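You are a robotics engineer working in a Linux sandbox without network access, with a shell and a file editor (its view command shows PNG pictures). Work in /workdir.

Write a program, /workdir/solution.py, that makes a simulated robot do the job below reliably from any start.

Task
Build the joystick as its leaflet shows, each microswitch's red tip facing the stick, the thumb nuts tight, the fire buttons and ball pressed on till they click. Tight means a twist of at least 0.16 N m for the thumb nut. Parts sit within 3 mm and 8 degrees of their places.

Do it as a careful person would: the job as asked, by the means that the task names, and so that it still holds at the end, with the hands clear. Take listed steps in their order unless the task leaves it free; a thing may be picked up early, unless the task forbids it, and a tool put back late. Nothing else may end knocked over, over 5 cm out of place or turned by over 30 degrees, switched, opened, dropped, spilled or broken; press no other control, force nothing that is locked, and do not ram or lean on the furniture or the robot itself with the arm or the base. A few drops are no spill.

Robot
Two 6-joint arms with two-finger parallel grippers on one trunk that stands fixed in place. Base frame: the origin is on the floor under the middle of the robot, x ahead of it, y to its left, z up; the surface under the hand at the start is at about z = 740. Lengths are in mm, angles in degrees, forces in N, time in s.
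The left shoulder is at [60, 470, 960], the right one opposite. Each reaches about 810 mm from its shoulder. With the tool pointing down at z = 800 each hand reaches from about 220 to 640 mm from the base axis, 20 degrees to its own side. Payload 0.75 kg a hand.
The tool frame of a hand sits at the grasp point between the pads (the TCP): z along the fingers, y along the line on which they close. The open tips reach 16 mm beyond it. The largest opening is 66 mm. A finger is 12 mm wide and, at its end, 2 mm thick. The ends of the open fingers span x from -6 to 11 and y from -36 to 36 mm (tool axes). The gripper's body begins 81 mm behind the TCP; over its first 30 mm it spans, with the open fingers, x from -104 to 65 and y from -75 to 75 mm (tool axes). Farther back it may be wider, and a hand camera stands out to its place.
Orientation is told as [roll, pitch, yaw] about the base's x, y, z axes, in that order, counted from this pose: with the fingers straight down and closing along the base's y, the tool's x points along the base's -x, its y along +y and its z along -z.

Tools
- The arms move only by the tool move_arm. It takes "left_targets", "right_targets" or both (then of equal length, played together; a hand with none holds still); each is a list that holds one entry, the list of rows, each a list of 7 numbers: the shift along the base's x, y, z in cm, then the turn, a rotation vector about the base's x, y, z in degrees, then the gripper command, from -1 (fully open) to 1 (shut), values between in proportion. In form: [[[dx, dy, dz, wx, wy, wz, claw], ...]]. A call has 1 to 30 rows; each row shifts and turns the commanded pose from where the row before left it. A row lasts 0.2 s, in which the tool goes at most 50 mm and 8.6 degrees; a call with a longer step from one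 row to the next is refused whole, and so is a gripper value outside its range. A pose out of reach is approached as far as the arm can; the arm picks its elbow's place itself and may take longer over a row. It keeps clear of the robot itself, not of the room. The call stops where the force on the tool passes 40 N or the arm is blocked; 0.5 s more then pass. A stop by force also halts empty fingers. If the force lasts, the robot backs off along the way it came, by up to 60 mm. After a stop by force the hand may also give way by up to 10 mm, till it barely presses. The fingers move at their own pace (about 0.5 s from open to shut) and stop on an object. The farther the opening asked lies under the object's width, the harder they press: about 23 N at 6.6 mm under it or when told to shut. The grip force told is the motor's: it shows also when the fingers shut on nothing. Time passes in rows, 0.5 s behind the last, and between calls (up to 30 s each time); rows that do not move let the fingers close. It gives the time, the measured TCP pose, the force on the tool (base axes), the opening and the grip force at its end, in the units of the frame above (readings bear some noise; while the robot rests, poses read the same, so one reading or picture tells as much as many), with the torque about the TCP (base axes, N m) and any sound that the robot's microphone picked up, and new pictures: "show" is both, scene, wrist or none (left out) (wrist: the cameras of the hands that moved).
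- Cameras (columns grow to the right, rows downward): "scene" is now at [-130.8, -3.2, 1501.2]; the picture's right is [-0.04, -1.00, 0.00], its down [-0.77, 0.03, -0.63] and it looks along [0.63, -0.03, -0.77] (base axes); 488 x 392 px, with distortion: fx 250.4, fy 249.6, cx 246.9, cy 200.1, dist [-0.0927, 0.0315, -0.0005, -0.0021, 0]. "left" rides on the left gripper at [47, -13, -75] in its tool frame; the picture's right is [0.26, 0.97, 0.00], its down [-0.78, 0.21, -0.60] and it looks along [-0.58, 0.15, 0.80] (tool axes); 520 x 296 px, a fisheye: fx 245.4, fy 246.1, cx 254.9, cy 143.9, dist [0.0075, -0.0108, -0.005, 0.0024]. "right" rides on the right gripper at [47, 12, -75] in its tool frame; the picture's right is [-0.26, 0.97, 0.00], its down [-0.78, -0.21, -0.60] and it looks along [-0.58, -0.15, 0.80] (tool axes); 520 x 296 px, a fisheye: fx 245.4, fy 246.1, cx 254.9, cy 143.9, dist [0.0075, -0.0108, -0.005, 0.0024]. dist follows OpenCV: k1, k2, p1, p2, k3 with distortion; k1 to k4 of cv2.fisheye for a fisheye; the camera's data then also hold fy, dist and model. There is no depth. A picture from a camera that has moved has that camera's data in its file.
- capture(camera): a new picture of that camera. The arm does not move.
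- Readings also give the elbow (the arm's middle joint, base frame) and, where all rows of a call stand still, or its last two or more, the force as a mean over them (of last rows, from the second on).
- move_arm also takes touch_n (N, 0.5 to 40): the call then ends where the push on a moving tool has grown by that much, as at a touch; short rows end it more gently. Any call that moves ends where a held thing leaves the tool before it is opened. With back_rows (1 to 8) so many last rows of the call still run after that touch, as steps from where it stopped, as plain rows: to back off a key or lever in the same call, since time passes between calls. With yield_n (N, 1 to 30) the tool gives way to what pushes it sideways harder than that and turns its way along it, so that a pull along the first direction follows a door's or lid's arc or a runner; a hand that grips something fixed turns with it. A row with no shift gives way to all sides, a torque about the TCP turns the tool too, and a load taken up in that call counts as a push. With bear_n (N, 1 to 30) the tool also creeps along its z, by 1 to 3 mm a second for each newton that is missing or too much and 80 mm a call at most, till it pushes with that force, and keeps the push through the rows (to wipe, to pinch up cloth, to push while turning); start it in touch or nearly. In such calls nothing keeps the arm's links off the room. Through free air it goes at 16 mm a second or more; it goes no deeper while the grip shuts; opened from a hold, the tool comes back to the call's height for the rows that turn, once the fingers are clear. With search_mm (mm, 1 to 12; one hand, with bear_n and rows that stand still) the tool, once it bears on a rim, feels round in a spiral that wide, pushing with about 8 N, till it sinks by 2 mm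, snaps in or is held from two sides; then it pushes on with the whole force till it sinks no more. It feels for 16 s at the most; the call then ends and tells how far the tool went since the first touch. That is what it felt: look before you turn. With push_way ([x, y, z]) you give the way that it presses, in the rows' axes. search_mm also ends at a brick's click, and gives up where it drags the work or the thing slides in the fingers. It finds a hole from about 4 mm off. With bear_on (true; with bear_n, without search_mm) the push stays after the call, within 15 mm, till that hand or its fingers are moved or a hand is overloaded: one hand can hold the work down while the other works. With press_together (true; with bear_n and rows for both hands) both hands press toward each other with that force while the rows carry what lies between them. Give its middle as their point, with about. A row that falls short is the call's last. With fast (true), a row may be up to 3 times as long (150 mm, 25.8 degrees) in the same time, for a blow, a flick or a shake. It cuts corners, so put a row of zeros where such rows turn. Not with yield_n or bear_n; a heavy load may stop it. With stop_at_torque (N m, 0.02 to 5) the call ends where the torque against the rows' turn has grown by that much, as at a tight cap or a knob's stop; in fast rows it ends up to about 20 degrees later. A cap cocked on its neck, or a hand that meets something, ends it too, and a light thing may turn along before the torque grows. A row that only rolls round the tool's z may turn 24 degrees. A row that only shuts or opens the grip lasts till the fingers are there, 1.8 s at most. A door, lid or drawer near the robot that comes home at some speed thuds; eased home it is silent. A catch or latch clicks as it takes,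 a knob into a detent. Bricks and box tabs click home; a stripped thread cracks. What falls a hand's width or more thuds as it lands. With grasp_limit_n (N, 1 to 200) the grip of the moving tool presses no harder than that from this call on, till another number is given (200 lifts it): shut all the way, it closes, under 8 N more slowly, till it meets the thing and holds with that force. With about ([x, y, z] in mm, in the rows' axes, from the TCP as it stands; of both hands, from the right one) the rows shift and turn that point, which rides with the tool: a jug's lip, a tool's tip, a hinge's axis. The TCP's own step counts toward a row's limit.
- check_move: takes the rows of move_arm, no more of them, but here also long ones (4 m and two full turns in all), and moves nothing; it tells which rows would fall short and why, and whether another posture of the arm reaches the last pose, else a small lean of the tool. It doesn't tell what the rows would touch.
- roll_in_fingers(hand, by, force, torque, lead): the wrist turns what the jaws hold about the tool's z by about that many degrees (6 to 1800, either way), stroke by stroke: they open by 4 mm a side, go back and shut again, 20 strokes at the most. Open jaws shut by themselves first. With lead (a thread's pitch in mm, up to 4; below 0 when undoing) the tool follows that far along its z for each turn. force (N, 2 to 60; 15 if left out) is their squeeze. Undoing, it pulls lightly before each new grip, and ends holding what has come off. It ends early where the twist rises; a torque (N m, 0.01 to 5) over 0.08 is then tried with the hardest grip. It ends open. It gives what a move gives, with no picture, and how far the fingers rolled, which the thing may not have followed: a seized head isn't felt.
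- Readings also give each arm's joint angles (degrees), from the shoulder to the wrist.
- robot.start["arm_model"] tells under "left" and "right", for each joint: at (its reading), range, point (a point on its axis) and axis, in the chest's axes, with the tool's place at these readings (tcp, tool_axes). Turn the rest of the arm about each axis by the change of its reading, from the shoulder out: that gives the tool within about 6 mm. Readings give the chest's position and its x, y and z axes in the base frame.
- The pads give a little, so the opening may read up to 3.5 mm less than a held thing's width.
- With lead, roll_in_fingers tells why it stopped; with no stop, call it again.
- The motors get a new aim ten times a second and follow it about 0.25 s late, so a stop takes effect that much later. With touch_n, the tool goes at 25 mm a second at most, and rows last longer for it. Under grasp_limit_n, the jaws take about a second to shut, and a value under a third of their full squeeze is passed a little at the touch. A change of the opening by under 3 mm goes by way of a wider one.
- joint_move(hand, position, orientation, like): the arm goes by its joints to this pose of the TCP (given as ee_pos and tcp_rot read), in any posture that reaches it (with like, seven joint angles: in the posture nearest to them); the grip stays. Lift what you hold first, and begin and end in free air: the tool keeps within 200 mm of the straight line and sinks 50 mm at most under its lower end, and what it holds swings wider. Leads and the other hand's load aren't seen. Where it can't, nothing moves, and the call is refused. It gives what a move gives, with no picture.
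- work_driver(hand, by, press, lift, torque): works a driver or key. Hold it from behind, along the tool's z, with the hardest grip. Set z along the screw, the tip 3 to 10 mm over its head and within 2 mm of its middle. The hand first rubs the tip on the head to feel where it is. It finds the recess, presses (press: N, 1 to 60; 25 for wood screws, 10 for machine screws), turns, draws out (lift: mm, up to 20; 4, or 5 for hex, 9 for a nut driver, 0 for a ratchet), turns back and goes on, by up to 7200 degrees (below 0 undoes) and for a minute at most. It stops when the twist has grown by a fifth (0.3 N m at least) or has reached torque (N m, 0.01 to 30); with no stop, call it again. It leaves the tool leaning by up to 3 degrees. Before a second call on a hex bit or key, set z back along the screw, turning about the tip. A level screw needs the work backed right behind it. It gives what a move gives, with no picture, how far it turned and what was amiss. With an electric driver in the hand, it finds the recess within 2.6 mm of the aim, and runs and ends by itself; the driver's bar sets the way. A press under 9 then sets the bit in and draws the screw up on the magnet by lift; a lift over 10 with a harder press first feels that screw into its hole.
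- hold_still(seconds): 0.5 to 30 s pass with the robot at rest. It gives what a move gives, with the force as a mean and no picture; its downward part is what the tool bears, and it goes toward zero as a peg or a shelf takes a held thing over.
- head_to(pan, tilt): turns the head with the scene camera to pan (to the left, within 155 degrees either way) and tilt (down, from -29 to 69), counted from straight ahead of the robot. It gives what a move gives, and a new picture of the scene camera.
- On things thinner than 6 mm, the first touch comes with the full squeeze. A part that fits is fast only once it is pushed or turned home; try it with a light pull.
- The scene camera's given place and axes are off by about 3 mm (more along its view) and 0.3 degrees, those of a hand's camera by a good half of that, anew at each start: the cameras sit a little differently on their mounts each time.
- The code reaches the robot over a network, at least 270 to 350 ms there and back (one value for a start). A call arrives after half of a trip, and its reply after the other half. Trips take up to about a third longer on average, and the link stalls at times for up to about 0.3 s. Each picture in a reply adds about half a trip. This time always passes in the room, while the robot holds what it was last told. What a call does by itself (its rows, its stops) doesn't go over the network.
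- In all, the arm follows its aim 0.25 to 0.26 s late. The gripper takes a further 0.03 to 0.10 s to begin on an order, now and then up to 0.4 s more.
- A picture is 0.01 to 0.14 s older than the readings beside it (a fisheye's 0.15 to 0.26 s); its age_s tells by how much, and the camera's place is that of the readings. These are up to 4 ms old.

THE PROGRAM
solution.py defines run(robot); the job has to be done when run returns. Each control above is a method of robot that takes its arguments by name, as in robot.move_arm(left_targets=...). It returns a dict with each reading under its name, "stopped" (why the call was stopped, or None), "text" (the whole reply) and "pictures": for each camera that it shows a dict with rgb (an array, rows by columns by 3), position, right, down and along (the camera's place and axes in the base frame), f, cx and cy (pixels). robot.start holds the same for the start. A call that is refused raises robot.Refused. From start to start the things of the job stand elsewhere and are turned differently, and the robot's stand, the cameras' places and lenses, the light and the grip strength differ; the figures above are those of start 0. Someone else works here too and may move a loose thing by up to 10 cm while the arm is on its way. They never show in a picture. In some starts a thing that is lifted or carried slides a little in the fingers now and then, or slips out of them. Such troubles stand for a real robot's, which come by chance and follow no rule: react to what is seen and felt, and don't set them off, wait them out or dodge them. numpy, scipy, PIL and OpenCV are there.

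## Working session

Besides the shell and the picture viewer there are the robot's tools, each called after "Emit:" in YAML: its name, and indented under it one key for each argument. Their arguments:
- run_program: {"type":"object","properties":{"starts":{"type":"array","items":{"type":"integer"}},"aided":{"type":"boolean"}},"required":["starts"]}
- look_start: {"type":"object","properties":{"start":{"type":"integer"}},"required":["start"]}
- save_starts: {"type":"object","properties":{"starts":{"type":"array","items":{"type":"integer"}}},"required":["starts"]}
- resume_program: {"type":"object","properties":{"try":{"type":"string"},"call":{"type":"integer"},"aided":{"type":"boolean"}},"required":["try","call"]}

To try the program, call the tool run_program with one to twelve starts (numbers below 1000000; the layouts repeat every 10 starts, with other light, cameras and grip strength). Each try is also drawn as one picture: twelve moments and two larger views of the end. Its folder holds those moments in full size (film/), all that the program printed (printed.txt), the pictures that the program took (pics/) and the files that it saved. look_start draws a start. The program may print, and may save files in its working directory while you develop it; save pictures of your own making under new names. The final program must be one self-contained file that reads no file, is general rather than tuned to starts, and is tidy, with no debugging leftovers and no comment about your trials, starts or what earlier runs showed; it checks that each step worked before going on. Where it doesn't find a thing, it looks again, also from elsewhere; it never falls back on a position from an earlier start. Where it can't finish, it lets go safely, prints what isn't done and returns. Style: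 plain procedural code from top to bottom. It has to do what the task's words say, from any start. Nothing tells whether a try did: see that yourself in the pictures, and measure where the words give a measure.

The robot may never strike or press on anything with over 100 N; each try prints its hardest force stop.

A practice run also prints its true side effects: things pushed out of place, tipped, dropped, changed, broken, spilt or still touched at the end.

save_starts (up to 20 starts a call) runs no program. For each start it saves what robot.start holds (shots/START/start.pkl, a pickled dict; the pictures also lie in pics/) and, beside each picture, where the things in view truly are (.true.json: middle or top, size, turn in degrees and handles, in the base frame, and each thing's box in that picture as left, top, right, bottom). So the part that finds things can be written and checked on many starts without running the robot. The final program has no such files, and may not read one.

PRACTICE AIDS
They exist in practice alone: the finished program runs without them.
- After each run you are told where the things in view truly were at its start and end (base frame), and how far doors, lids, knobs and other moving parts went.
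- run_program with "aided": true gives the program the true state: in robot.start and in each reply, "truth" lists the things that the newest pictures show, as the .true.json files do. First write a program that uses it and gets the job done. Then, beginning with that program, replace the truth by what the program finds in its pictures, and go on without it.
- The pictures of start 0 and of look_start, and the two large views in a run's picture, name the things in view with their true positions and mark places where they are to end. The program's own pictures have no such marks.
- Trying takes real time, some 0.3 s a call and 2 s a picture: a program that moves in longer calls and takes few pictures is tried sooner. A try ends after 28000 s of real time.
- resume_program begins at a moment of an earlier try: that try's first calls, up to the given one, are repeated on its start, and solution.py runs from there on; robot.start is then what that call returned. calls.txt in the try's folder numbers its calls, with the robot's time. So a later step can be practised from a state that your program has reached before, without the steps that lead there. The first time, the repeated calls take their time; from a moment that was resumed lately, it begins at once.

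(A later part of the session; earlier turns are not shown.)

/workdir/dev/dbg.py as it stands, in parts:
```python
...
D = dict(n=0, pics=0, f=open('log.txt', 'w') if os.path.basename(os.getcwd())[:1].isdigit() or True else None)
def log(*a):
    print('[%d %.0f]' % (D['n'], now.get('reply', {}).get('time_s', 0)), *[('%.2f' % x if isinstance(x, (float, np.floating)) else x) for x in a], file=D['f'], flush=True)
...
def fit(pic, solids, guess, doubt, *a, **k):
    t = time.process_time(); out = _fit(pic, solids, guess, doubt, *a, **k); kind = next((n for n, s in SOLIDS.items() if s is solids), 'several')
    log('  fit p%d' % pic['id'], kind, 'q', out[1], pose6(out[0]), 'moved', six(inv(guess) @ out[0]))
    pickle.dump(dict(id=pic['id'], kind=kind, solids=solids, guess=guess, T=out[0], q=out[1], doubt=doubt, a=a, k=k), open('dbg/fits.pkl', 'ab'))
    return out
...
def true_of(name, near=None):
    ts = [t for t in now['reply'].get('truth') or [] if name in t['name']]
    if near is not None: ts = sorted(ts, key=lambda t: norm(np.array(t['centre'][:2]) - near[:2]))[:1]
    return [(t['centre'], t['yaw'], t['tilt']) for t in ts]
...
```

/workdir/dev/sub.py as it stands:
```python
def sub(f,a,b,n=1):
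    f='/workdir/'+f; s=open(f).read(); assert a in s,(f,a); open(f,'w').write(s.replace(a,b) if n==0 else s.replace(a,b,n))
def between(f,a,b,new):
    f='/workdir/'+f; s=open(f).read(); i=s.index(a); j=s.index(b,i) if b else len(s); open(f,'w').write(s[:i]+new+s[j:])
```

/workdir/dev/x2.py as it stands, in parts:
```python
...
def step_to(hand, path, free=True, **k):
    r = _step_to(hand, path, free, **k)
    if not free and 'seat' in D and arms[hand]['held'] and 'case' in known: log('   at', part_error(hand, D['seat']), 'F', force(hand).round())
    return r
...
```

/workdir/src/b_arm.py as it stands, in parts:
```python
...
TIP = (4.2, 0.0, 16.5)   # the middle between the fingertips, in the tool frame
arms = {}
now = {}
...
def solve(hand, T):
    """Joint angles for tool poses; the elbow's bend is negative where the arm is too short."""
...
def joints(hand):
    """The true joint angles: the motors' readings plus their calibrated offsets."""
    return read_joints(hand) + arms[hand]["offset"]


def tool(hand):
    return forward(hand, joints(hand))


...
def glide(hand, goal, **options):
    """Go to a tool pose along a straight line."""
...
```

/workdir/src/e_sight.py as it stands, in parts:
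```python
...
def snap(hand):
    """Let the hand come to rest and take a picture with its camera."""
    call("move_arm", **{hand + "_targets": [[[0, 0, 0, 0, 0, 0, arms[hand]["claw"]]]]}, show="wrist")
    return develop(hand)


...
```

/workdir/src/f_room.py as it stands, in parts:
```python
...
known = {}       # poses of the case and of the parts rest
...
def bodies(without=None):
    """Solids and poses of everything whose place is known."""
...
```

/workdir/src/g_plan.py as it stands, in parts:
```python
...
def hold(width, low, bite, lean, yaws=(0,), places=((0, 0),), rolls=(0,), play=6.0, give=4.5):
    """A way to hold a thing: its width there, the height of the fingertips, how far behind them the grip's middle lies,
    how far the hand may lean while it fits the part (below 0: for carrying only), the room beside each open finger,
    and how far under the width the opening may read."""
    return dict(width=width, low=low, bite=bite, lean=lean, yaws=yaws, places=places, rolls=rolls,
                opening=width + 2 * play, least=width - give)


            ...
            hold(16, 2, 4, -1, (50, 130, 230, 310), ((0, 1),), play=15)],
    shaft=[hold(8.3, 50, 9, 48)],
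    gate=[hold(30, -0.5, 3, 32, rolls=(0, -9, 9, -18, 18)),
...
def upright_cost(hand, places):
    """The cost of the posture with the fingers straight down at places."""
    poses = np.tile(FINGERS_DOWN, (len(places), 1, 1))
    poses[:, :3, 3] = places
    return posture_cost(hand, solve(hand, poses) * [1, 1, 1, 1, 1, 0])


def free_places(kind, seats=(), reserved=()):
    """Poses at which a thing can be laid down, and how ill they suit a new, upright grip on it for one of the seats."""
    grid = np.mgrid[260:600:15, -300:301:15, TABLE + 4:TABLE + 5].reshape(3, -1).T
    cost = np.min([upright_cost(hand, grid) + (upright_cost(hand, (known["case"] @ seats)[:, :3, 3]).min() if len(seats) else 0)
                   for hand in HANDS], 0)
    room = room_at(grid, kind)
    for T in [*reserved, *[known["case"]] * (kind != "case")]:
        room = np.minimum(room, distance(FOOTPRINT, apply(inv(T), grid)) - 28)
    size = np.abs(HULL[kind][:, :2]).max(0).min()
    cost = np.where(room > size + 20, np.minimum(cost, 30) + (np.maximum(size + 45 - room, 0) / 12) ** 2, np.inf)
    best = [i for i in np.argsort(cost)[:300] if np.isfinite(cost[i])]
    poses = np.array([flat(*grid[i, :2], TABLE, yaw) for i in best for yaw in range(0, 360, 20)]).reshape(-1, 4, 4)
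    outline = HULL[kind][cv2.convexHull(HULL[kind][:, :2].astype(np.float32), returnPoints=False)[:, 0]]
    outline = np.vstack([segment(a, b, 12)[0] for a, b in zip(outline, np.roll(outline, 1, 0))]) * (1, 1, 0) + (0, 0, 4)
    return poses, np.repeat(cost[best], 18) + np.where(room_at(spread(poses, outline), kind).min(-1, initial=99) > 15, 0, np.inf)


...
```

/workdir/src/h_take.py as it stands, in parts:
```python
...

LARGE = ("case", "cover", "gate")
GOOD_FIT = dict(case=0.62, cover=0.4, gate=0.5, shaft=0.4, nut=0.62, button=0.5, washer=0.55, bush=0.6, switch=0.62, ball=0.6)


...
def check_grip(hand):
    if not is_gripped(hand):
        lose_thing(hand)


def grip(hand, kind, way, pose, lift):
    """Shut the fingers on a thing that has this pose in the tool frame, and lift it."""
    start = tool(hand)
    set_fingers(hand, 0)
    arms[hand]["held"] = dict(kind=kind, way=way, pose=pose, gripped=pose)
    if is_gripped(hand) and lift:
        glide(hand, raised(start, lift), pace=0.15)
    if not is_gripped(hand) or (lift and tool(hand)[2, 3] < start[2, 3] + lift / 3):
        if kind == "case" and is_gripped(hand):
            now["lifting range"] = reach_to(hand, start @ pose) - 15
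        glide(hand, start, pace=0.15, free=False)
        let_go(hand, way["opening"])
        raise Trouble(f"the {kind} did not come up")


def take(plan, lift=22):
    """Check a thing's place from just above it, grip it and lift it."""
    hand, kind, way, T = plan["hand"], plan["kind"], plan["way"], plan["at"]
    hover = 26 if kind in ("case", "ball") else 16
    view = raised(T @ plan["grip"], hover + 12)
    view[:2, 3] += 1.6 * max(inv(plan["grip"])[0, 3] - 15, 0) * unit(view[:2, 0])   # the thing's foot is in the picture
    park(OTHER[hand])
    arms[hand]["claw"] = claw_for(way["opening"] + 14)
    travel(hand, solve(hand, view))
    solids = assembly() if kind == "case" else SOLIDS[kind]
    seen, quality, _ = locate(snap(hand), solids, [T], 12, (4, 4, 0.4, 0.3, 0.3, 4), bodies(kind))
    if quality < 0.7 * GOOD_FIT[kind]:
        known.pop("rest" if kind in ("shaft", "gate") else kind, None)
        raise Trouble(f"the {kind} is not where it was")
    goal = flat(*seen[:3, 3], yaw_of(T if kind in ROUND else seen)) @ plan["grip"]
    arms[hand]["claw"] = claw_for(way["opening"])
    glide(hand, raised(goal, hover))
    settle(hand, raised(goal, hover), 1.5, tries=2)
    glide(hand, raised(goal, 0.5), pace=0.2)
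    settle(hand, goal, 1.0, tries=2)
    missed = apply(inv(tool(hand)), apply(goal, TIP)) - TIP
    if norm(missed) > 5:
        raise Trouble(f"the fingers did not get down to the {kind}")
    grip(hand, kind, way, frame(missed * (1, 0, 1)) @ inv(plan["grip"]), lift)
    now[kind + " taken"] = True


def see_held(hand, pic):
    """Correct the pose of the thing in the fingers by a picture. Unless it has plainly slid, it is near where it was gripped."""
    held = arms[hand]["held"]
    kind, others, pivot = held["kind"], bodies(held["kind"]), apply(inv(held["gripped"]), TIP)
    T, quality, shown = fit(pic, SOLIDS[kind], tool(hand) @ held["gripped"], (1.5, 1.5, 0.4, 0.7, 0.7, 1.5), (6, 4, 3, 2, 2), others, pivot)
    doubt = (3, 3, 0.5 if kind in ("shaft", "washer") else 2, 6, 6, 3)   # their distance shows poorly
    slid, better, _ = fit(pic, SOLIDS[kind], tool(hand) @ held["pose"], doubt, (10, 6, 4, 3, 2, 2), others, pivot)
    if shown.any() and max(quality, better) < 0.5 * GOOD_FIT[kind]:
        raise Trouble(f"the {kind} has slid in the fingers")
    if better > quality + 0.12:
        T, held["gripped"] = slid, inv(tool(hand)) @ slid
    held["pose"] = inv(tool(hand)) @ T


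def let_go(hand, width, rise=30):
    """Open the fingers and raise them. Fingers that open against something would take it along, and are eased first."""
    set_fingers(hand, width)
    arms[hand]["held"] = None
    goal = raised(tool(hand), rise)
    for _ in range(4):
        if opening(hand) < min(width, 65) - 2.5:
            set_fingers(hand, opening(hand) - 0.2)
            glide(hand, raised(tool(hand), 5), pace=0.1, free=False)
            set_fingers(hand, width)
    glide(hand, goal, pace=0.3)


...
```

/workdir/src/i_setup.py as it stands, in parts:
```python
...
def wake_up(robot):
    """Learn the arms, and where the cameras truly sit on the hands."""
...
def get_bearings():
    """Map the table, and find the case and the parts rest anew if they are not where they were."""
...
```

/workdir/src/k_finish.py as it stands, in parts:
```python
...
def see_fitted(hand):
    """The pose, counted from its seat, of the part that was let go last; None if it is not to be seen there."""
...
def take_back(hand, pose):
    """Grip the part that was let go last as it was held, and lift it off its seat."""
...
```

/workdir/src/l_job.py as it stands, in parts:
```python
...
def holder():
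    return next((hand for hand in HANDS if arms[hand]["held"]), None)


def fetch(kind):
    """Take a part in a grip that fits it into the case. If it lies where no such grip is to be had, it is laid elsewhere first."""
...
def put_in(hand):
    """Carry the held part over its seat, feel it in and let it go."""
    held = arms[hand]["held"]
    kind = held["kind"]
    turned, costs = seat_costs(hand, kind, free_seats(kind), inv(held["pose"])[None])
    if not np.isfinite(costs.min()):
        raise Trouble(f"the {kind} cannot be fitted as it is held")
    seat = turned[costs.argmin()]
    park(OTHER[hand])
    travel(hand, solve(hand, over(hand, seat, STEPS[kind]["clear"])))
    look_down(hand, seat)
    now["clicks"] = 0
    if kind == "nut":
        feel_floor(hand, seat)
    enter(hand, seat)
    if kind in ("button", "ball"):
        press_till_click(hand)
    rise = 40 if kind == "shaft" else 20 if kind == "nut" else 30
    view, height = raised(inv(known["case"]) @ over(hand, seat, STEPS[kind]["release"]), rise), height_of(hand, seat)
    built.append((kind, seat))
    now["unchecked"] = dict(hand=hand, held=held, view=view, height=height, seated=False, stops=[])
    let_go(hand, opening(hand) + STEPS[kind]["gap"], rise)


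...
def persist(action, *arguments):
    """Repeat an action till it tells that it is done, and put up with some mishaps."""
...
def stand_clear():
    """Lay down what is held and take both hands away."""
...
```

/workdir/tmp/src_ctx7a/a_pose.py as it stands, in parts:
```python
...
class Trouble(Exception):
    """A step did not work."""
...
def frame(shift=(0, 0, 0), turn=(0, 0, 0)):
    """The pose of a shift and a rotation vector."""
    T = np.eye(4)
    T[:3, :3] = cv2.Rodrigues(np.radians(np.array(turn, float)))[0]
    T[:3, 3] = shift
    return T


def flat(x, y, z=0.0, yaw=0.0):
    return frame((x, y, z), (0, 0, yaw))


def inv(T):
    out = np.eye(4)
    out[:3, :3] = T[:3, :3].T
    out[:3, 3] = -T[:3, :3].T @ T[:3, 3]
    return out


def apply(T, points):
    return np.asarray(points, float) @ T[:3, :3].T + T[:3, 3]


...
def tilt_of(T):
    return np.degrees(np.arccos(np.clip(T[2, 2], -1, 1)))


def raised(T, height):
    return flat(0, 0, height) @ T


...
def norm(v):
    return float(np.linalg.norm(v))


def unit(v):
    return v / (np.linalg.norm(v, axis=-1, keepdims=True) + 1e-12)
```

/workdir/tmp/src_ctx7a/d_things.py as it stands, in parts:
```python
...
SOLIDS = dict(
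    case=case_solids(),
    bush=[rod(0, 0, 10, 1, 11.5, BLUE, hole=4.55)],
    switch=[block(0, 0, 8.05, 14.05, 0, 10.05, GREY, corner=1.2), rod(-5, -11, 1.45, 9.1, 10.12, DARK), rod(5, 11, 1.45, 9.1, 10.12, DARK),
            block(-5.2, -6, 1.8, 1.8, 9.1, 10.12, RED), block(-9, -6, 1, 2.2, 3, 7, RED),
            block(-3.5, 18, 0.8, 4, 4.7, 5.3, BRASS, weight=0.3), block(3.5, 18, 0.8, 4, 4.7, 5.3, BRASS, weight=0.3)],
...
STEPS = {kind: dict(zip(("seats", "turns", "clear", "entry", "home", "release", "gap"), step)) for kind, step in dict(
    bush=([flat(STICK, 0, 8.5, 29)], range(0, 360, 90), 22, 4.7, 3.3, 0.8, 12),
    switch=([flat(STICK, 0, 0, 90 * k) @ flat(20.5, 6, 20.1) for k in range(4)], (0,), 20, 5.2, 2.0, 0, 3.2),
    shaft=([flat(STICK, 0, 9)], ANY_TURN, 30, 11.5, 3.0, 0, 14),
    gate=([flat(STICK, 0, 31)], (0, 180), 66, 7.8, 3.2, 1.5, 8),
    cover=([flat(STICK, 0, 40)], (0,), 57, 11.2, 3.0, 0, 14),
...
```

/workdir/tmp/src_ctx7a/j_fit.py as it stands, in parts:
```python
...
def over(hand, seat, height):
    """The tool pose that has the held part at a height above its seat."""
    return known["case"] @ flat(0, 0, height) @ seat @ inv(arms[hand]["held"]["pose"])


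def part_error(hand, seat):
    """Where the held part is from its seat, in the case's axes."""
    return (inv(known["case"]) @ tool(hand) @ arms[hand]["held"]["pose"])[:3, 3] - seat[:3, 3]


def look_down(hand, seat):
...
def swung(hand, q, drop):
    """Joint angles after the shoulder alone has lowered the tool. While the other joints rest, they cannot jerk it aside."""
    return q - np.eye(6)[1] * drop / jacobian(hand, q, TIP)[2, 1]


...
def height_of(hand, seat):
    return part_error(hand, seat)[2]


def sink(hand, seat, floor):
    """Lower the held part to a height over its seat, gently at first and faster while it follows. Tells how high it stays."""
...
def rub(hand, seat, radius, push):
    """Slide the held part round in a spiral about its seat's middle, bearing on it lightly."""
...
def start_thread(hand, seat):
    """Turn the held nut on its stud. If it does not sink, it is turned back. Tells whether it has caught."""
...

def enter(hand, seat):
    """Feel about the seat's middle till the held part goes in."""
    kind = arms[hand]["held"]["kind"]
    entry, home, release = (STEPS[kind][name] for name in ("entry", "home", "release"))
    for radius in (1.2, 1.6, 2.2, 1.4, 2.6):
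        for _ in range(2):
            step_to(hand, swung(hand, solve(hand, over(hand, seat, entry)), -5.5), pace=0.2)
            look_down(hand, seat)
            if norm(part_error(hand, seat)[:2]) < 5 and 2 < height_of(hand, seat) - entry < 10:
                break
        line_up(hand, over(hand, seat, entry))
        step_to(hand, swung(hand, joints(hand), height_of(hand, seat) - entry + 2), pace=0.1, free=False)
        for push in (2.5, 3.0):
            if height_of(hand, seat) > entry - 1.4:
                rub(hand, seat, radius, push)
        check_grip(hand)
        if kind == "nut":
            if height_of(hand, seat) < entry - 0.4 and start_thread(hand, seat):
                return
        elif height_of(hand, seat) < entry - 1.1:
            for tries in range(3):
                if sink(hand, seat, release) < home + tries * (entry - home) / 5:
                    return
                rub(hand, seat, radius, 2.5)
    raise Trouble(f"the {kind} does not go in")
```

View /workdir/tmp/a.png

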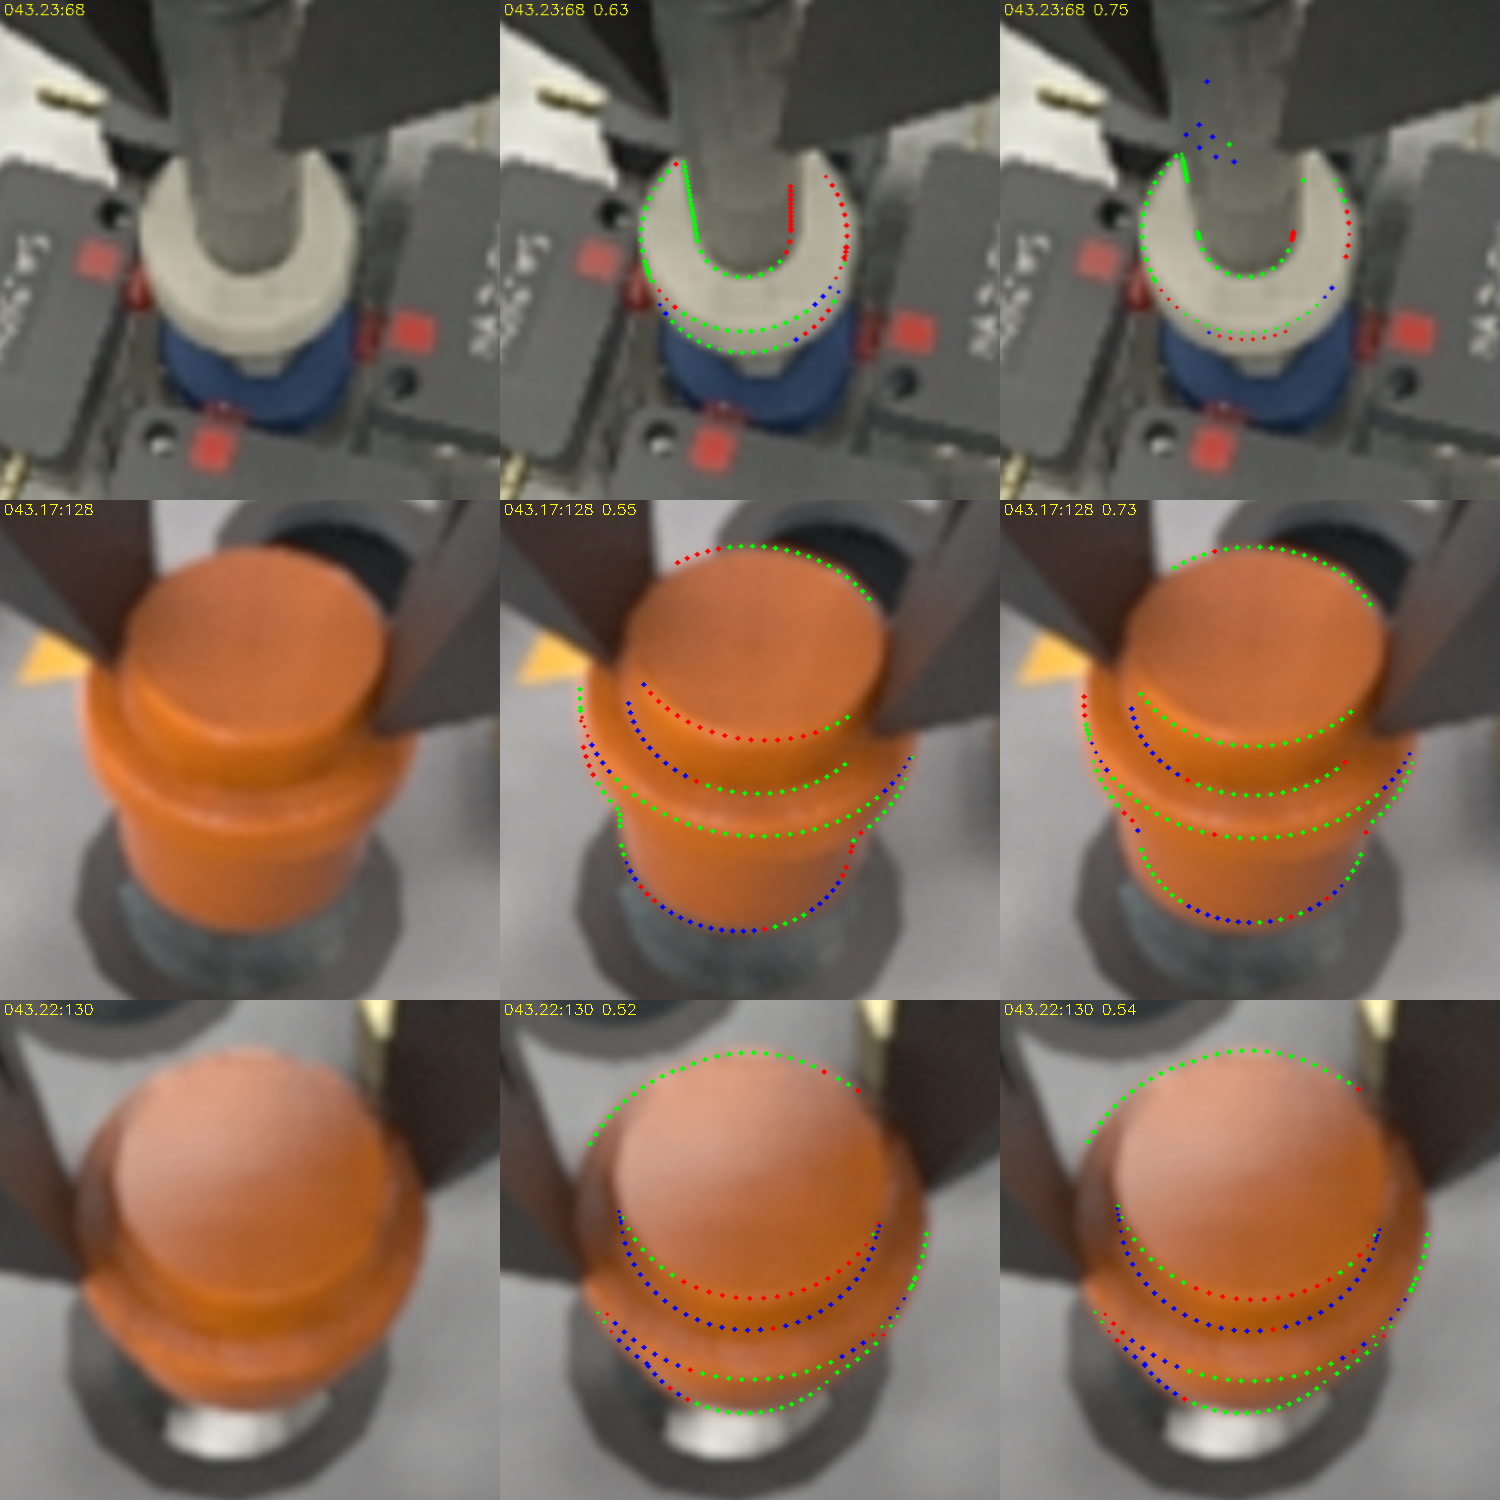

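```bash
cd /workdir && cp -r src tmp/src_ctx8a && cat src/i_setup.py && cat dev/sub.py && sed -n 1,30p dev/shape.py
```

```text
# ------------------------------------------------------------------------------------- getting ready

def wake_up(robot):
    """Learn the arms, and where the cameras truly sit on the hands."""
    now.update({"robot": robot, "reply": robot.start, "case moves": 0, "clicks": 0, "shunned": [], "lifting range": LIFTING_RANGE,
                "gate taken": False, "shaft taken": False, "unchecked": None})
    for hand in HANDS:
        set_up_arm(hand)
        develop(hand)
    read_table()
    for hand in HANDS:
        travel(hand, solve(hand, flat(340, 230 * arms[hand]["side"], 890) @ FINGERS_DOWN))
        wide = snap(hand)
        set_fingers(hand, 26)
        fit_mount(hand, [wide, snap(hand)])
        park(hand)
    call("head_to", pan=0, tilt=52)


def get_bearings():
    """Map the table, and find the case and the parts rest anew if they are not where they were."""
    survey()
    if "case" not in known:
        now["case moves"] += 1
        known["case"] = find("case")
        if not sightings[1:]:
            nearest = nearest_hand(known["case"])
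            study_case(nearest, (60, -60))
            study_case(OTHER[nearest], (70, -70, 0))
        survey()
    if "rest" not in known and not now["gate taken"]:
        find("gate")
        survey()
    if "case" not in known:
        raise Trouble("the case is not where it was")


def clutter_near(poses, margin, solids=FOOTPRINT):
    """The clutter that lies within a margin of the case, or of other solids, at any of these poses."""
    cells = np.c_[np.argwhere(now["clutter"]) * now["view"]["cell"] + now["view"]["corner"], np.full(now["clutter"].sum(), TABLE + 5)]
    cells = cells[np.linalg.norm(cells - poses[0][:3, 3], axis=1) < 350]
    cells = cells[np.min([distance(solids, apply(inv(T), cells)) for T in poses], 0) < margin]
    return cells[:, :2] if len(cells) > 20 else cells[:0, :2]


def shift(kind, T, reserved=(), depth=0):
    """Carry a part to a free place, or else a neighbour that is in the hand's way. Gives the part's pose."""
    plan = plan_move(kind, T, *free_places(kind, free_seats(kind), reserved))
    if np.isfinite(plan["cost"]):
        take(plan)
        lay_down(plan["hand"], plan["to"])
        return plan["to"]
    back = unit(arms[nearest_hand(T)]["shoulder"][:2] - T[:2, 3])
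    for margin in (35, 55, 80):
        cells = clutter_near([flat(*length * back) @ T for length in (20, 50, 80)], margin, SOLIDS["bush"])
        if len(cells) and depth < 2:
            survey()
            clear_away(cells, [T, *reserved], depth + 1)
            return T
    now["shunned"].append(T[:2, 3])
    raise Trouble(f"there is no way to move the {kind}")


def clear_away(cells, reserved, depth=0):
    """Move the part that lies on some cells of the map to a free place."""
    def doubt(pair):
        blob, kind = pair
        return unlikeness(kind, blob) + max(np.linalg.norm(cells - blob["at"], axis=1).min() - 110 * (kind == "cover"), 0) + 8 * (kind == "cover")

    kinds = [kind for kind in LOOKS if kind not in ("case", "gate") and len(free_seats(kind))]
    for blob, kind in sorted(itertools.product(now["blobs"], kinds), key=doubt)[:3]:
        for guess in candidates(kind, now["scene"], [blob], blob["at"]):
            T = examine(nearest_hand(guess), kind, guess)
            if T is not None:
                explain(apply(T, HULL[kind]))
                shift(kind, T, reserved, depth)
                return
    raise Trouble("something unknown lies in the way")


def drags():
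    """Straight ways over the table that bring the case nearer to a shoulder, so that it can be lifted: cost, hand and poses."""
    for hand, angle in itertools.product(HANDS, range(0, 360, 10)):
        poses = [flat(*length * spin(2, angle)[:2, 0]) @ known["case"] for length in range(0, 200, 12)]
        ends = [i for i, T in enumerate(poses) if reach_to(hand, T) < min(now["lifting range"], reach_to(hand, poses[0]) - 10) - 35]
        if ends:
            poses = poses[:ends[0] + 1]
            things = bodies("case") + [(KEEP_OUT, np.eye(4))]
            room = min(distance(solids, apply(inv(at) @ T, HULL["case"])).min() for solids, at in things for T in poses[1:])
            cells = len(clutter_near(poses, 8))
            yield len(poses) / 6 + (cells > 0) * 3 + cells / 120 + 50 * (room < 8), hand, poses


def plan_drag(cost, hand, poses):
    """The best grip for dragging the case through poses."""
    way = HOLDS["case"][0]
    grips, turned, costs, _ = pick_options(hand, "case", poses[0], way)
    best = np.argsort(costs)[:40]
    total = pose_costs(hand, np.array(poses)[:, None] @ grips[best], way["opening"], 10, 3, "case", costs[best]).max(0)
    i = best[total.argmin()]
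    return dict(cost=cost + total.min() / 3, hand=hand, kind="case", way=way, at=turned[i], grip=grips[i], poses=poses)


def drag_case(plan):
    hand = plan["hand"]
    take(plan, lift=0)
    glide(hand, flat(*(plan["poses"][-1] - known.pop("case"))[:2, 3], 1) @ tool(hand), pace=0.12, free=False)
    let_go(hand, plan["way"]["opening"], 45)


def bring_case():
    """One move toward having the case where both hands reach it: clear its way, drag it or carry it. Tells whether it is there."""
    get_bearings()
    stations, costs = (np.array(column) for column in zip(*STATIONS))
    if min(max(norm((T - known["case"])[:2, 3]), abs(wrap(yaw_of(T) - yaw_of(known["case"])))) for T in stations) < (45 if built else 11):
        return True
    in_the_way = [clutter_near([T], 36) for T in stations]
    costs = costs + [4 * (len(cells) > 0) + len(cells) / 120 for cells in in_the_way]
    best, free = costs.argmin(), np.array([len(cells) == 0 for cells in in_the_way])
    lifters = [hand for hand in HANDS if reach_to(hand, known["case"]) < now["lifting range"]]
    plan = plan_move("case", known["case"], stations[free], costs[free], lifters, now["lifting range"])
    if free[best] and np.isfinite(plan["cost"]):
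        take(plan)
        lay_down(plan["hand"], plan["to"])
        known["case"] = plan["to"]
        now["case moves"] += 1
        return False
    drag = min((plan_drag(*way) for way in sorted(drags(), key=lambda way: way[0])[:8]), key=lambda plan: plan["cost"])
    poses = drag["poses"]
    on_the_way = clutter_near(poses, 8 if np.isfinite(drag["cost"]) else 70)
    if not free[best]:
        clear_away(in_the_way[best], [stations[best], *poses * (reach_to(drag["hand"], poses[0]) > now["lifting range"] - 55)])
    elif len(on_the_way):
        clear_away(on_the_way, [*poses, stations[best]])
    elif np.isfinite(drag["cost"]):
        drag_case(drag)
    else:
        raise Trouble("there is no way to move the case")
    return False


def get_ready():
    """Have the case where both hands reach it, and calibrate them there."""
    if not bring_case():
        return False
    for hand in HANDS:
        study_case(hand, (-90, 0, 90, 160))
    return True


def sub(f,a,b,n=1):
    f='/workdir/'+f; s=open(f).read(); assert a in s,(f,a); open(f,'w').write(s.replace(a,b) if n==0 else s.replace(a,b,n))
def between(f,a,b,new):
    f='/workdir/'+f; s=open(f).read(); i=s.index(a); j=s.index(b,i) if b else len(s); open(f,'w').write(s[:i]+new+s[j:])
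"""shape.py KIND RUN[:ids]... : joint fit of a kind's dimensions and the poses in saved pictures"""
from show import *
import copy
def gather(kind,specs,minq=.5):
    out=[]
    for spec in specs:
        r,_,ids=spec.partition(':'); ids=[int(i) for i in ids.split(',')] if ids else None
        for d in sorted(glob.glob(f'/workdir/runs/{r}*')):
            best={}
            for f in load_fits(d):
                if f['kind']==kind and (ids is None or f['id'] in ids) and f['q']>max(minq,best.get(f['id'],{'q':0})['q']): best[f['id']]=f
            for i,f in best.items():
                p=load_pic(d,i); held=bool(p['held']) and p['held']['kind']==kind
                out.append(dict(p=p,T=f['guess'].copy() if not held else f['T'].copy(),G=f['guess'],held=held,name=d.split('/')[-1]+':%d'%i,others=f['a'][1] if len(f['a'])>1 else ()))
                if not held: out[-1]['T']=f['T'].copy()
    return out
def derivs(S,P):
    cols=[];names=[]
    for i,s in enumerate(S):
        if not s['weight']: continue
        d=P[:,:2]-s['at']; inz=(P[:,2]>s['z'][0]-1e-6)&(P[:,2]<s['z'][1]+1e-6); on=np.zeros(len(P),bool)
        if s['form']=='globe':
            cols.append(unit(P-s['middle'])); names.append((i,'half',None)); continue
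        for key in ('half','hole'):
            if s[key] is None: continue
            if s['form']=='rod':
                m=inz&(np.abs(np.linalg.norm(d,axis=1)-s[key])<1e-5); on|=m; cols.append(np.c_[unit(d),0*d[:,0]]*m[:,None]); names.append((i,key,None))
            else:
                for ax in (0,1):
                    m=inz&(np.abs(np.abs(d[:,ax])-s[key][ax])<1e-5)&(np.abs(d[:,1-ax])<s[key][1-ax]+1e-5); on|=m
```

```bash
cd /workdir && cat src/f_room.py
```

```text
# ------------------------------------------------------------------------- the table and moving over it

AREA = ((215.0, -620.0), (520.0, 1240.0))   # corner and size of the part of the table that is searched
KEEP_OUT = [block(40, 0, 145, 700, TABLE, 828, DARK), block(840, 0, 100, 900, TABLE, 1100, DARK)]   # the robot's stand, the leaflets
LOW_THINGS, TALL_THINGS = 34.0, 90.0
known = {}       # poses of the case and of the parts rest
built = []       # kinds and seats of the parts that are in the case
sightings = []   # views of the large things, for calibrating the joints


def is_built(kind):
    return any(kind == other for other, _ in built)


def assembly():
    """The solids of the case and of what is built into it, as far as they can show."""
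    solids = SOLIDS["case"] + [s for kind, seat in built for s in moved(SOLIDS[kind], seat)]
    return [s for s in solids if s["z"][1] > 39 or not is_built("cover")]


def bodies(without=None):
    """Solids and poses of everything whose place is known."""
    things = []
    if "case" in known and without != "case":
        things += [("case", known["case"])] + [(kind, known["case"] @ seat) for kind, seat in built]
    if "rest" in known:
        on_rest = [("gate", known["rest"]), ("shaft", known["rest"] @ SHAFT_ON_REST)]
        things += [("rest", known["rest"])] + [(kind, T) for kind, T in on_rest if kind != without and not now[kind + " taken"]]
    return [(SOLIDS[kind], T) for kind, T in things]


def silhouette(pic, view, points):
    """The cells of a top view that a thing with these outer points covers."""
    eye = pic["pose"][:3, 3]
    shadow = eye[:2] + (points[:, :2] - eye[:2]) * (TABLE + 6 - eye[2]) / (points[:, 2:] - eye[2])
    outline = cv2.convexHull(((shadow - view["corner"]) / view["cell"])[:, ::-1].round().astype(np.int32))
    return cv2.fillConvexPoly(np.zeros(view["seen"].shape, np.uint8), outline, 1)


def map_room():
    now["room"] = np.minimum(cv2.distanceTransform((~now["clutter"]).astype(np.uint8), cv2.DIST_L2, 5), 500) * now["view"]["cell"]


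def covered(points, margin):
    """The cells of the head camera's map that lie within a margin of a thing."""
    size = 2 * int(margin / now["view"]["cell"]) + 1
    return cv2.dilate(silhouette(now["scene"], now["view"], points), np.ones((size, size), np.uint8)) > 0


def explain(points):
    """Take a thing off the map of the clutter, with the slivers that it leaves there."""
    near = covered(points, 10)
    count, patches = cv2.connectedComponents(now["clutter"].astype(np.uint8))
    inside, whole = (np.bincount(cells, minlength=count) for cells in (patches[near], patches.ravel()))
    now["clutter"] &= ~(near | (inside > 0.6 * whole)[patches] & covered(points, 24))
    map_room()


def trim_map(pic, T):
    """Take off the map what a picture from above shows to be bare table about a pose: the head camera cannot see behind things."""
    view = top_view(pic, *AREA, now["view"]["cell"])
    unsure = cv2.dilate((view["masks"]["any"] | ~view["seen"]).astype(np.uint8), np.ones((5, 5), np.uint8)) > 0
    now["clutter"] &= unsure | ~covered(T[None, :3, 3], 90)
    map_room()


def room_at(points, without=None):
    """How far points are from everything but the table top."""
    view = now["view"]
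    cells = np.clip(((points[..., :2] - view["corner"]) / view["cell"]).round().astype(int), 0, np.array(view["seen"].shape) - 1)
    top = TABLE + (LOW_THINGS if len(known) == 2 else TALL_THINGS)
    room = np.minimum(np.maximum(now["room"][cells[..., 0], cells[..., 1]], points[..., 2] - top), distance(KEEP_OUT, points))
    for solids, T in bodies(without):
        near = (np.abs(points - T[:3, 3]) < 150).all(-1)
        room[near] = np.minimum(room[near], distance(solids, apply(inv(T), points[near])))
    return room


def hand_points(width):
    """Points all over a hand whose fingers are that far apart: first those of the blades, then those of the bulky rest."""
    blade = [(x, y, TIP[2] - d) for d in (0, 2, 4, 7, 10, 14, 19, 25, 32, 39, 46)
             for x in np.linspace(-1.1 - 0.3 * d, 9 + 0.2 * d, 5 if d < 20 else 4) for y in (0, 2 + 0.43 * d)]
    blades = np.vstack([(np.array(blade) + (0, width / 2, 0)) * (1, side, 1) for side in (-1, 1)])
    rail = [(x, y, z) for x, z in ((-36, -81), (0, -78), (34, -81), (34, -115), (-36, -115)) for y in np.linspace(-77, 77, 9)]
    cameras = [(x, y, z) for x, z in ((40, -62), (53, -69), (66, -81), (66, -111), (-60, -98), (-82, -98), (-108, -98), (-118, -140))
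               for y in (-30, -10, 10, 30)]
    return blades, np.vstack([*finger_points(width, -1)[1:], *finger_points(width, 1)[1:], rail, cameras])


def spread(poses, points):
    return np.einsum("...ij,nj->...ni", poses[..., :3, :3], points) + poses[..., None, :3, 3]


def posture_cost(hand, q):
    """What speaks against a posture: a stretched elbow, a straight wrist, a joint near its limit."""
    spare = slack(hand, q)
    cost = (np.maximum(45 - q[..., 2], 0) / 12) ** 2 + (np.maximum(30 - q[..., 4], 0) / 9) ** 2 + (np.maximum(4.5 - spare[..., 1], 0) / 2) ** 2
    cost += np.maximum(np.abs(q[..., 3]) - 60, 0) / 40 + np.maximum(np.abs(q[..., 5]) - 150, 0) / 15
    return np.where((spare > (4, 0.3, 4, 4, 4, 3)).all(-1), cost, np.inf)


def pose_costs(hand, poses, width, wanted, least, without=None, extra=0.0):
    """The cost of each tool pose, by posture and by the room that the fingers have; the bulky parts need more."""
    cost = posture_cost(hand, solve(hand, poses)) + extra
    cost[cost > np.sort(cost, axis=None)[:700][-1]] = np.inf
    usable = np.isfinite(cost)
    blades, bulk = (spread(poses[usable], points) for points in hand_points(width))
    room = room_at(blades, without).min(-1, initial=np.inf)
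    bulk_room = np.minimum(room_at(bulk, without), bulk[..., 2] - TABLE).min(-1, initial=np.inf)
    cost[usable] += np.where((room < least) | (bulk_room < 3), np.inf,
                             3 * np.maximum((wanted - room) / (wanted - least), 0) ** 2 + (np.maximum(14 - bulk_room, 0) / 6) ** 2)
    return cost


def lifted(hand, q, height):
    """Joint angles for the same pose higher up, and nearer to the shoulder if need be."""
    T = raised(forward(hand, q), height)
    for _ in range(40):
        if solve(hand, T)[2] > min(q[2], 35) - 3:
            break
        T[:2, 3] += 3 * unit(arms[hand]["shoulder"] - T[:3, 3])[:2]
    return solve(hand, T)


def route(hand, goal, margin):
    """Joint angles that lead to a goal, rising over what is in the way."""
    start, held = joints(hand), arms[hand]["held"]
    points = np.vstack([*hand_points(opening(hand)), *([apply(held["pose"], HULL[held["kind"]])] if held else [])])
    lowest = [spread(forward(hand, q), points)[:, 2].min() for q in (start, goal)]
    for level in np.arange(TABLE + 45, TABLE + 260, 15):
        ups = [[lifted(hand, q, h) for h in np.linspace(0, max(level - low, 0), 2 + int(max(level - low, 0) / 30))]
               for q, low in zip((start, goal), lowest)]
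        X = spread(forward(hand, np.linspace(ups[0][-1], ups[1][-1], 30)), points)
        if np.minimum(room_at(X, held and held["kind"]), X[..., 2] - TABLE - 15).min() > margin:
            break
    return ups[0][1:] + ups[1][::-1]


def travel(hand, goal, margin=18.0):
    """Go to true joint angles. An arm that is stopped tries once more, higher and slower."""
    if not (step_to(hand, route(hand, goal, margin), pace=0.6 if arms[hand]["held"] else 1.0)
            or step_to(hand, route(hand, goal, margin + 15), pace=0.25)):
        raise Trouble(f"the {hand} arm was stopped on its way")


def parking(hand):
    return solve(hand, flat(270, 490 * arms[hand]["side"], 930) @ FINGERS_DOWN)


def park(hand):
    if np.abs(joints(hand) - parking(hand)).max() > 9:
        travel(hand, parking(hand))


def read_table():
    """Map the table by the newest picture of the head camera. What is not where it was is no longer known."""
    now["scene"] = develop("scene")
    now["view"] = view = top_view(now["scene"], *AREA, 2.0)
    now["clutter"] = view["masks"]["any"].copy()
    for kind, T in list(known.items()):
        if now["clutter"][covered(apply(T, HULL[kind]), 0)].mean() < 0.65:
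            now[kind + " was"] = known.pop(kind)
    outlines = [apply(T, hull_points(solids)) for solids, T in bodies() + [(KEEP_OUT[:1], np.eye(4))]]
    now["blobs"] = blobs_in(view) + blobs_in(view, np.any([covered(points, 6) for points in outlines], 0))
    for points in outlines:
        explain(points)


def survey():
    """Take both hands out of the view and map the table."""
    for hand in HANDS:
        park(hand)
    call("capture", camera="scene")
    read_table()


def look_at(hand, point, far=1.0, heading=None):
    """Put the hand's camera where it sees a point steeply from above, between the fingers, and take a picture."""
    out = unit((np.array(point) - arms[hand]["shoulder"]) * (1, 1, 0))
    poses = np.array([frame(point, lean * np.cross(out, UP)) @ flat(0, 0, 0, yaw) @ FINGERS_DOWN @ frame(-far * np.array(spot))
                      for lean in (0, 12, 24, 36) for yaw in range(0, 360, 15) for spot in ((-35, 0, 95), (-85, 0, 100))])
    sight = unit(point - (poses @ arms[hand]["mount"])[:, :3, 3])
    cost = pose_costs(hand, poses, 66, 45, 20) + (np.degrees(np.arccos(-sight[:, 2])) / 25) ** 2
    cost += np.abs(solve(hand, poses) - joints(hand)).max(1) / 120
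    if heading is not None:
        cost += np.abs(wrap(np.degrees(np.arctan2(-poses[:, 1, 0], -poses[:, 0, 0])) - heading)) / 10
    if not np.isfinite(cost.min()):
        raise Trouble("a place cannot be looked at")
    arms[hand]["claw"] = arms[hand]["claw"] if arms[hand]["held"] else -1.0
    travel(hand, solve(hand, poses[cost.argmin()]))
    return snap(hand)


def calibrate():
    """Find the joints' offsets that make all sightings of a thing agree, with the thing level at its height."""
    marks = list(dict.fromkeys(s["mark"] for s in sightings))

    def seen_at(s, offsets):
        return forward(s["hand"], s["joints"] + offsets[HANDS.index(s["hand"])]) @ arms[s["hand"]]["mount"] @ s["seen"]

    def misfit(x):
        offsets, places = x[:12].reshape(2, 6), x[12:].reshape(-1, 3)
        rows = [x[:12] / np.tile([1.5, 2, 2, 2, 2, 4], 2)]
        for s in sightings:
            px, py, yaw = places[marks.index(s["mark"])]
            rows.append(s["weights"] @ six(inv(seen_at(s, offsets)) @ flat(px, py, s["height"], yaw)))
        return np.concatenate(rows)

    offsets = [arms[hand]["offset"] for hand in HANDS]
    first = [seen_at(next(s for s in sightings if s["mark"] == mark), offsets) for mark in marks]
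    x = least_squares(misfit, np.concatenate(offsets + [(*T[:2, 3], yaw_of(T)) for T in first]), loss="soft_l1", f_scale=2, max_nfev=30).x
    for hand, offset in zip(HANDS, x[:12].reshape(2, 6)):
        arms[hand]["offset"] = offset
    return seen_at(sightings[-1], x[:12].reshape(2, 6))


def add_sighting(hand, pic, T, information, mark, height=TABLE):
    """Calibrate with one more view of a thing, and give its pose as it then appears."""
    scatter = np.linalg.inv(information / 9 + 1e-3 * np.eye(6)) + np.diag(np.square([0.7, 0.7, 0.7, 0.15, 0.15, 0.15]))
    sightings.append(dict(hand=hand, joints=pic["joints"], seen=inv(pic["pose"]) @ T, mark=mark, height=height,
                          weights=np.linalg.cholesky(np.linalg.inv(scatter)).T))
    return calibrate()
```

```bash
cd /workdir/dev && python3 - <<'P'
from sub import *
sub('src/g_plan.py','''    cost = np.min([upright_cost(hand, grid) + (upright_cost(hand, (known["case"] @ seats)[:, :3, 3]).min() if len(seats) else 0)
''','''    cost = np.min([upright_cost(hand, grid) + (upright_cost(hand, (known["case"] @ seats)[:, :3, 3]).min(initial=8) if len(seats) else 0)
''')
sub('src/g_plan.py','shaft=[hold(8.3, 50, 9, 48)]','shaft=[hold(8.3, 24, 5, 48)]')
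sub('src/h_take.py','''    view = raised(T @ plan["grip"], hover + 12)
''','''    view = raised(T @ plan["grip"], 54 if kind == "shaft" else hover + 12)
''')
sub('src/l_job.py','rise = 40 if kind == "shaft"','rise = 66 if kind == "shaft"')
sub('src/h_take.py','dict(kind=kind, way=way, pose=pose, gripped=pose)','dict(kind=kind, way=way, pose=pose, gripped=pose, touched=False)')
between('src/h_take.py','def see_held','def let_go','''def see_held(hand, pic):
    """Correct the pose of the thing in the fingers by a picture. Unless it has plainly slid, it is near where it was gripped.
    A tall thing that has been set on a rim may have tipped about the line on which the fingers close."""
    held = arms[hand]["held"]
    kind, others, pivot = held["kind"], bodies(held["kind"]), apply(inv(held["gripped"]), np.subtract(TIP, (0, 0, 4)))
    if held["touched"] and kind in TALL:
        tipped = [tool(hand) @ held["pose"] @ frame(pivot, (0, angle, 0)) @ frame(-pivot) for angle in (0, -10, 10)]
        fits = [fit(pic, SOLIDS[kind], T, (0.2, 0.2, 0.2, 0.4, 8, 1), (8, 5, 3, 2, 2), others, pivot) for T in tipped]
        T, quality, shown = max(fits, key=lambda found: found[1] + 0.1 * (found is fits[0]))
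    else:
        T, quality, shown = fit(pic, SOLIDS[kind], tool(hand) @ held["gripped"], (1.5, 1.5, 0.4, 0.7, 0.7, 1.5), (6, 4, 3, 2, 2), others, pivot)
    doubt = (3, 3, 2, 6, 6, 3) if kind in ("switch", "gate", "cover") else (3, 3, 2 if kind != "washer" else 0.5, 0.7, 0.7, 1)
    slid, better, _ = fit(pic, SOLIDS[kind], tool(hand) @ held["pose"], doubt, (10, 6, 4, 3, 2, 2), others, pivot)
    if shown.any() and max(quality, better) < 0.5 * GOOD_FIT[kind]:
        raise Trouble(f"the {kind} has slid in the fingers")
    if better > quality + 0.12:
        T, held["gripped"] = slid, inv(tool(hand)) @ slid
    held["pose"] = inv(tool(hand)) @ T


''')
sub('src/h_take.py','''LARGE = ("case", "cover", "gate")
''','''LARGE = ("case", "cover", "gate")
TALL = ("shaft", "button")
''')
between('src/j_fit.py','def enter(',None,'''def push_in(hand, seat, radius):
    """Lower a part that has begun to go in. Tells whether it is home; a tall one may instead be tipping in the fingers."""
    held = arms[hand]["held"]
    entry, home, release = (STEPS[held["kind"]][name] for name in ("entry", "home", "release"))
    for tries in range(3):
        height = sink(hand, seat, release)
        if held["kind"] in TALL and height > 3:
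            see_held(hand, snap(hand))
            if tilt_of(tool(hand) @ held["pose"]) > 7:
                return False
        if height < home + tries * (entry - home) / 5:
            return True
        rub(hand, seat, radius, 2.5)
    return False


def enter(hand, seat):
    """Feel about the seat's middle till the held part goes in."""
    held = arms[hand]["held"]
    kind, entry = held["kind"], STEPS[held["kind"]]["entry"]
    for radius in (1.2, 1.6, 2.2, 1.4, 2.6):
        if held["touched"] and kind in TALL:
            glide(hand, raised(tool(hand), entry + 9 - height_of(hand, seat)), pace=0.2)
        for _ in range(3):
            step_to(hand, swung(hand, solve(hand, over(hand, seat, entry)), -5.5), pace=0.2)
            look_down(hand, seat)
            if norm(part_error(hand, seat)[:2]) < 4 and 2 < height_of(hand, seat) - entry < 10:
                break
        line_up(hand, over(hand, seat, entry))
        step_to(hand, swung(hand, joints(hand), height_of(hand, seat) - entry + 2), pace=0.1, free=False)
        held["touched"] = True
        for push in (2.5, 3.0):
            if height_of(hand, seat) > entry - 1.4:
                rub(hand, seat, radius, push)
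        check_grip(hand)
        if kind == "nut":
            if height_of(hand, seat) < entry - 0.4 and start_thread(hand, seat):
                return
        elif height_of(hand, seat) < entry - 1.1 and push_in(hand, seat, radius):
            return
    raise Trouble(f"the {kind} does not go in")


''')
P
cd /workdir && cat > dev/e50.py <<'P'
_look_down = look_down
_see_held = see_held
_line_up = line_up
def see_held(hand, pic):
    _see_held(hand, pic); h = arms[hand]['held']; T = tool(hand) @ h['pose']
    log('HELD p%d' % pic['id'], h['kind'], 'touched', h['touched'], 'tilt', tilt_of(T), 'foot', h['pose'][:3, 3], 'true', true_of(h['kind'], T[:3, 3]))
def line_up(hand, goal):
    h = arms[hand]['held']; h['n'] = h.get('n', 0) + 1
    if h['kind'] in TALL and h['n'] == 1 and D.get('inject', 0) > 0:
        D['inject'] -= 1; rng = np.random.default_rng(int(now['reply']['time_s'] * 10))
        d = unit(tool(hand)[:2, 0]) * rng.choice([-1, 1]) * rng.uniform(2.2, 3.6); log('INJECT', d)
        known['case'] = flat(*d) @ known['case']; goal = flat(*d) @ goal
    _line_up(hand, goal)
def run(robot):
    try:
        wake_up(robot); persist(get_ready); persist(build_in, 'bush')
        get_bearings(); fetch('shaft'); hand = holder()
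        for inject in (0, 1, 1):
            D['inject'] = inject
            def once():
                if not now['unchecked']: put_in(hand)
                return True
            persist(once)
            pose = see_fitted(hand)
            if pose is None: break
            if D.setdefault('rounds', 0) < 2: D['rounds'] += 1; take_back(hand, pose)
        persist(build_in, 'shaft'); persist(build_in, 'cover'); D['inject'] = 2; persist(build_in, 'button')
        stand_clear()
    except Exception: log(traceback.format_exc())
    log('END', [k for k, _ in built])
P
./build.sh dev/dbg.py dev/x2.py dev/e50.py; cd dev; sed -n 1,60p sim.py
```

```text
"""sim.py first count : the planner on random layouts, with perfect arms and eyes"""
import lib; from lib import *
from plan import state
import multiprocessing as mp, time, traceback, os
KEY=[block(0,0,9,9,0,11,GREY)]
S=dict(SOLIDS,key=KEY); H=dict(HULL,key=hull_points(KEY))
BOX=dict(case=(360,610,-100,170),cover=(590,655,-380,-95),rest=(480,635,115,345),bush=(330,645,-105,285),switch=(335,705,-50,520),washer=(335,680,-290,40),nut=(295,670,-410,110),button=(350,680,-450,195),ball=(295,475,-220,40))
def ring(k,T): return apply(T,H[k]*(1,1,0))*(1,1,0)
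def gap(k,T,k2,T2):
    a,b=ring(k,T)[:,:2],cv2.convexHull(ring(k2,T2)[:,:2].astype(np.float32))
    if norm(T[:2,3]-T2[:2,3])>260: return 99
    a=cv2.convexHull(a.astype(np.float32)); 
    return min(min(-cv2.pointPolygonTest(q,tuple(map(float,p)),True) for p in r[:,0]) for q,r in ((a,b),(b,a)))
def layout(rng):
    W=[('key',flat(480+55*i,-318-80*j,TABLE,0)) for i in range(2) for j in range(rng.integers(0,2),3)] if rng.random()<.5 else []
    for k in ['rest','cover','case','bush']+['switch']*4+['washer','nut','button','nut','button','ball']:
        for _ in range(3000):
            x0,x1,y0,y1=BOX[k]; yaw=rng.uniform(-110,-55) if k=='rest' else rng.uniform(-20,20)+rng.choice([-90,90]) if k=='cover' else rng.uniform(0,360)
            T=flat(rng.uniform(x0,x1),rng.uniform(y0,y1),TABLE+18*(k=='rest'),yaw)
            if k=='cover': T=T@flat(-18,0)
            if min(reach_to(h,T) for h in HANDS)<(730 if k not in('case','rest','cover') else 690) and all(gap(k,T,*w)>24 for w in W): break
        W.append((k,T))
        if k=='rest': W+=[('gate',T),('shaft',T@SHAFT_ON_REST)]
    return W
def one(seed,verbose=False):
    rng=np.random.default_rng(seed); state('038_start10',200); head=now['scene']; W=layout(rng); known.clear(); built.clear(); sightings[:]=[0,0]; L=[]
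    now.update({'shunned':[],'lifting range':LIFTING_RANGE,'gate taken':False,'shaft taken':False,'unchecked':None}); [now.pop(k,0) for k in ('case was','rest was')]
    Q={}
    for h in HANDS: arms[h]['offset']=np.clip(rng.normal(size=6)*[1,1.3,1.3,1.3,1.3,2.5],-2.7,2.7); Q[h]=parking(h); arms[h]['held']=None
    def say(s):
        L.append(s)
        if verbose: print(s)
    def things(): return W+[(k,T@seat) for kk,T in W if kk=='case' for k,seat in built]
    def tv(pic,corner,size,cell):
        shape=np.round(np.array(size)/cell).astype(int); v=dict(corner=np.array(corner),cell=cell,seen=np.ones(shape,bool),pic=pic); m=np.zeros(shape,np.uint8)
        if pic is not head:
            X,Y=np.indices(shape)*cell+np.reshape(corner,(2,1,1)); v['seen']=sample(pic['free'],project(pic,np.stack([X,Y,0*X+746],-1)))==255
        for k,T in things():
            if pic is head or norm(T[:2,3]-pic['pose'][:2,3])<330:
                for s in S[k]: m|=silhouette(pic,v,apply(T,hull_points([s])))
        v['masks']=dict(any=(cv2.dilate(m,np.ones((3,3) if pic is head else (1,1),np.uint8))>0)&v['seen']); return v
    def blobs(view,hidden=None):
        eye=view['pic']['pose'][:3,3]; out=[]
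        for k,T in W:
            if k in LOOKS:
                z=T[2,3]+H[k][:,2].max()/2; u=LOOKS[k][0]
                out.append(dict(at=eye[:2]+(T[:2,3]-eye[:2])*(746-eye[2])/(z-eye[2]),yaw=yaw_of(T),looks=np.r_[np.log(u[:2]),u[2:]]))
        return out
    free={h:next(p['free'] for p in (pickle.load(open(f,'rb')) for f in sorted(glob.glob('/workdir/runs/038_start10/dbg/p0[01]*'))) if p['camera']==h and p['width']>60) for h in HANDS}
    cam=pickle.load(open('/workdir/runs/038_start10/dbg/p001.pkl','rb'))
    def dev(c): return head if c=='scene' else dict(cam,pose=forward(c,Q[c])@arms[c]['mount'],free=free[c])
    def nearest(k,T): return min((i for i,w in enumerate(W) if w[0]==k),key=lambda i:norm(W[i][1][:2,3]-T[:2,3]),default=None)
    def examine_(hand,kind,guess,heading=None,sure=False):
        pic=look_at(hand,guess[:3,3]+10*UP,1.45 if kind in LARGE else 1.1,heading); i=nearest(kind,guess)
        if i is None or norm(W[i][1][:2,3]-guess[:2,3])>38: say('miss '+kind); return None
        if kind=='gate' and not now['gate taken']: known['rest']=W[i][1]
        trim_map(pic,W[i][1]); return W[i][1]
    def clear(hand,T,width,skip=None):
        P=apply(T,np.vstack(hand_points(width))); c=min((distance(S[k],apply(inv(M),P)).min(),k) for j,(k,M) in enumerate(W) if j!=skip)
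        if c[0]<1: say('TOUCH %s %.0f'%c[::-1])
```

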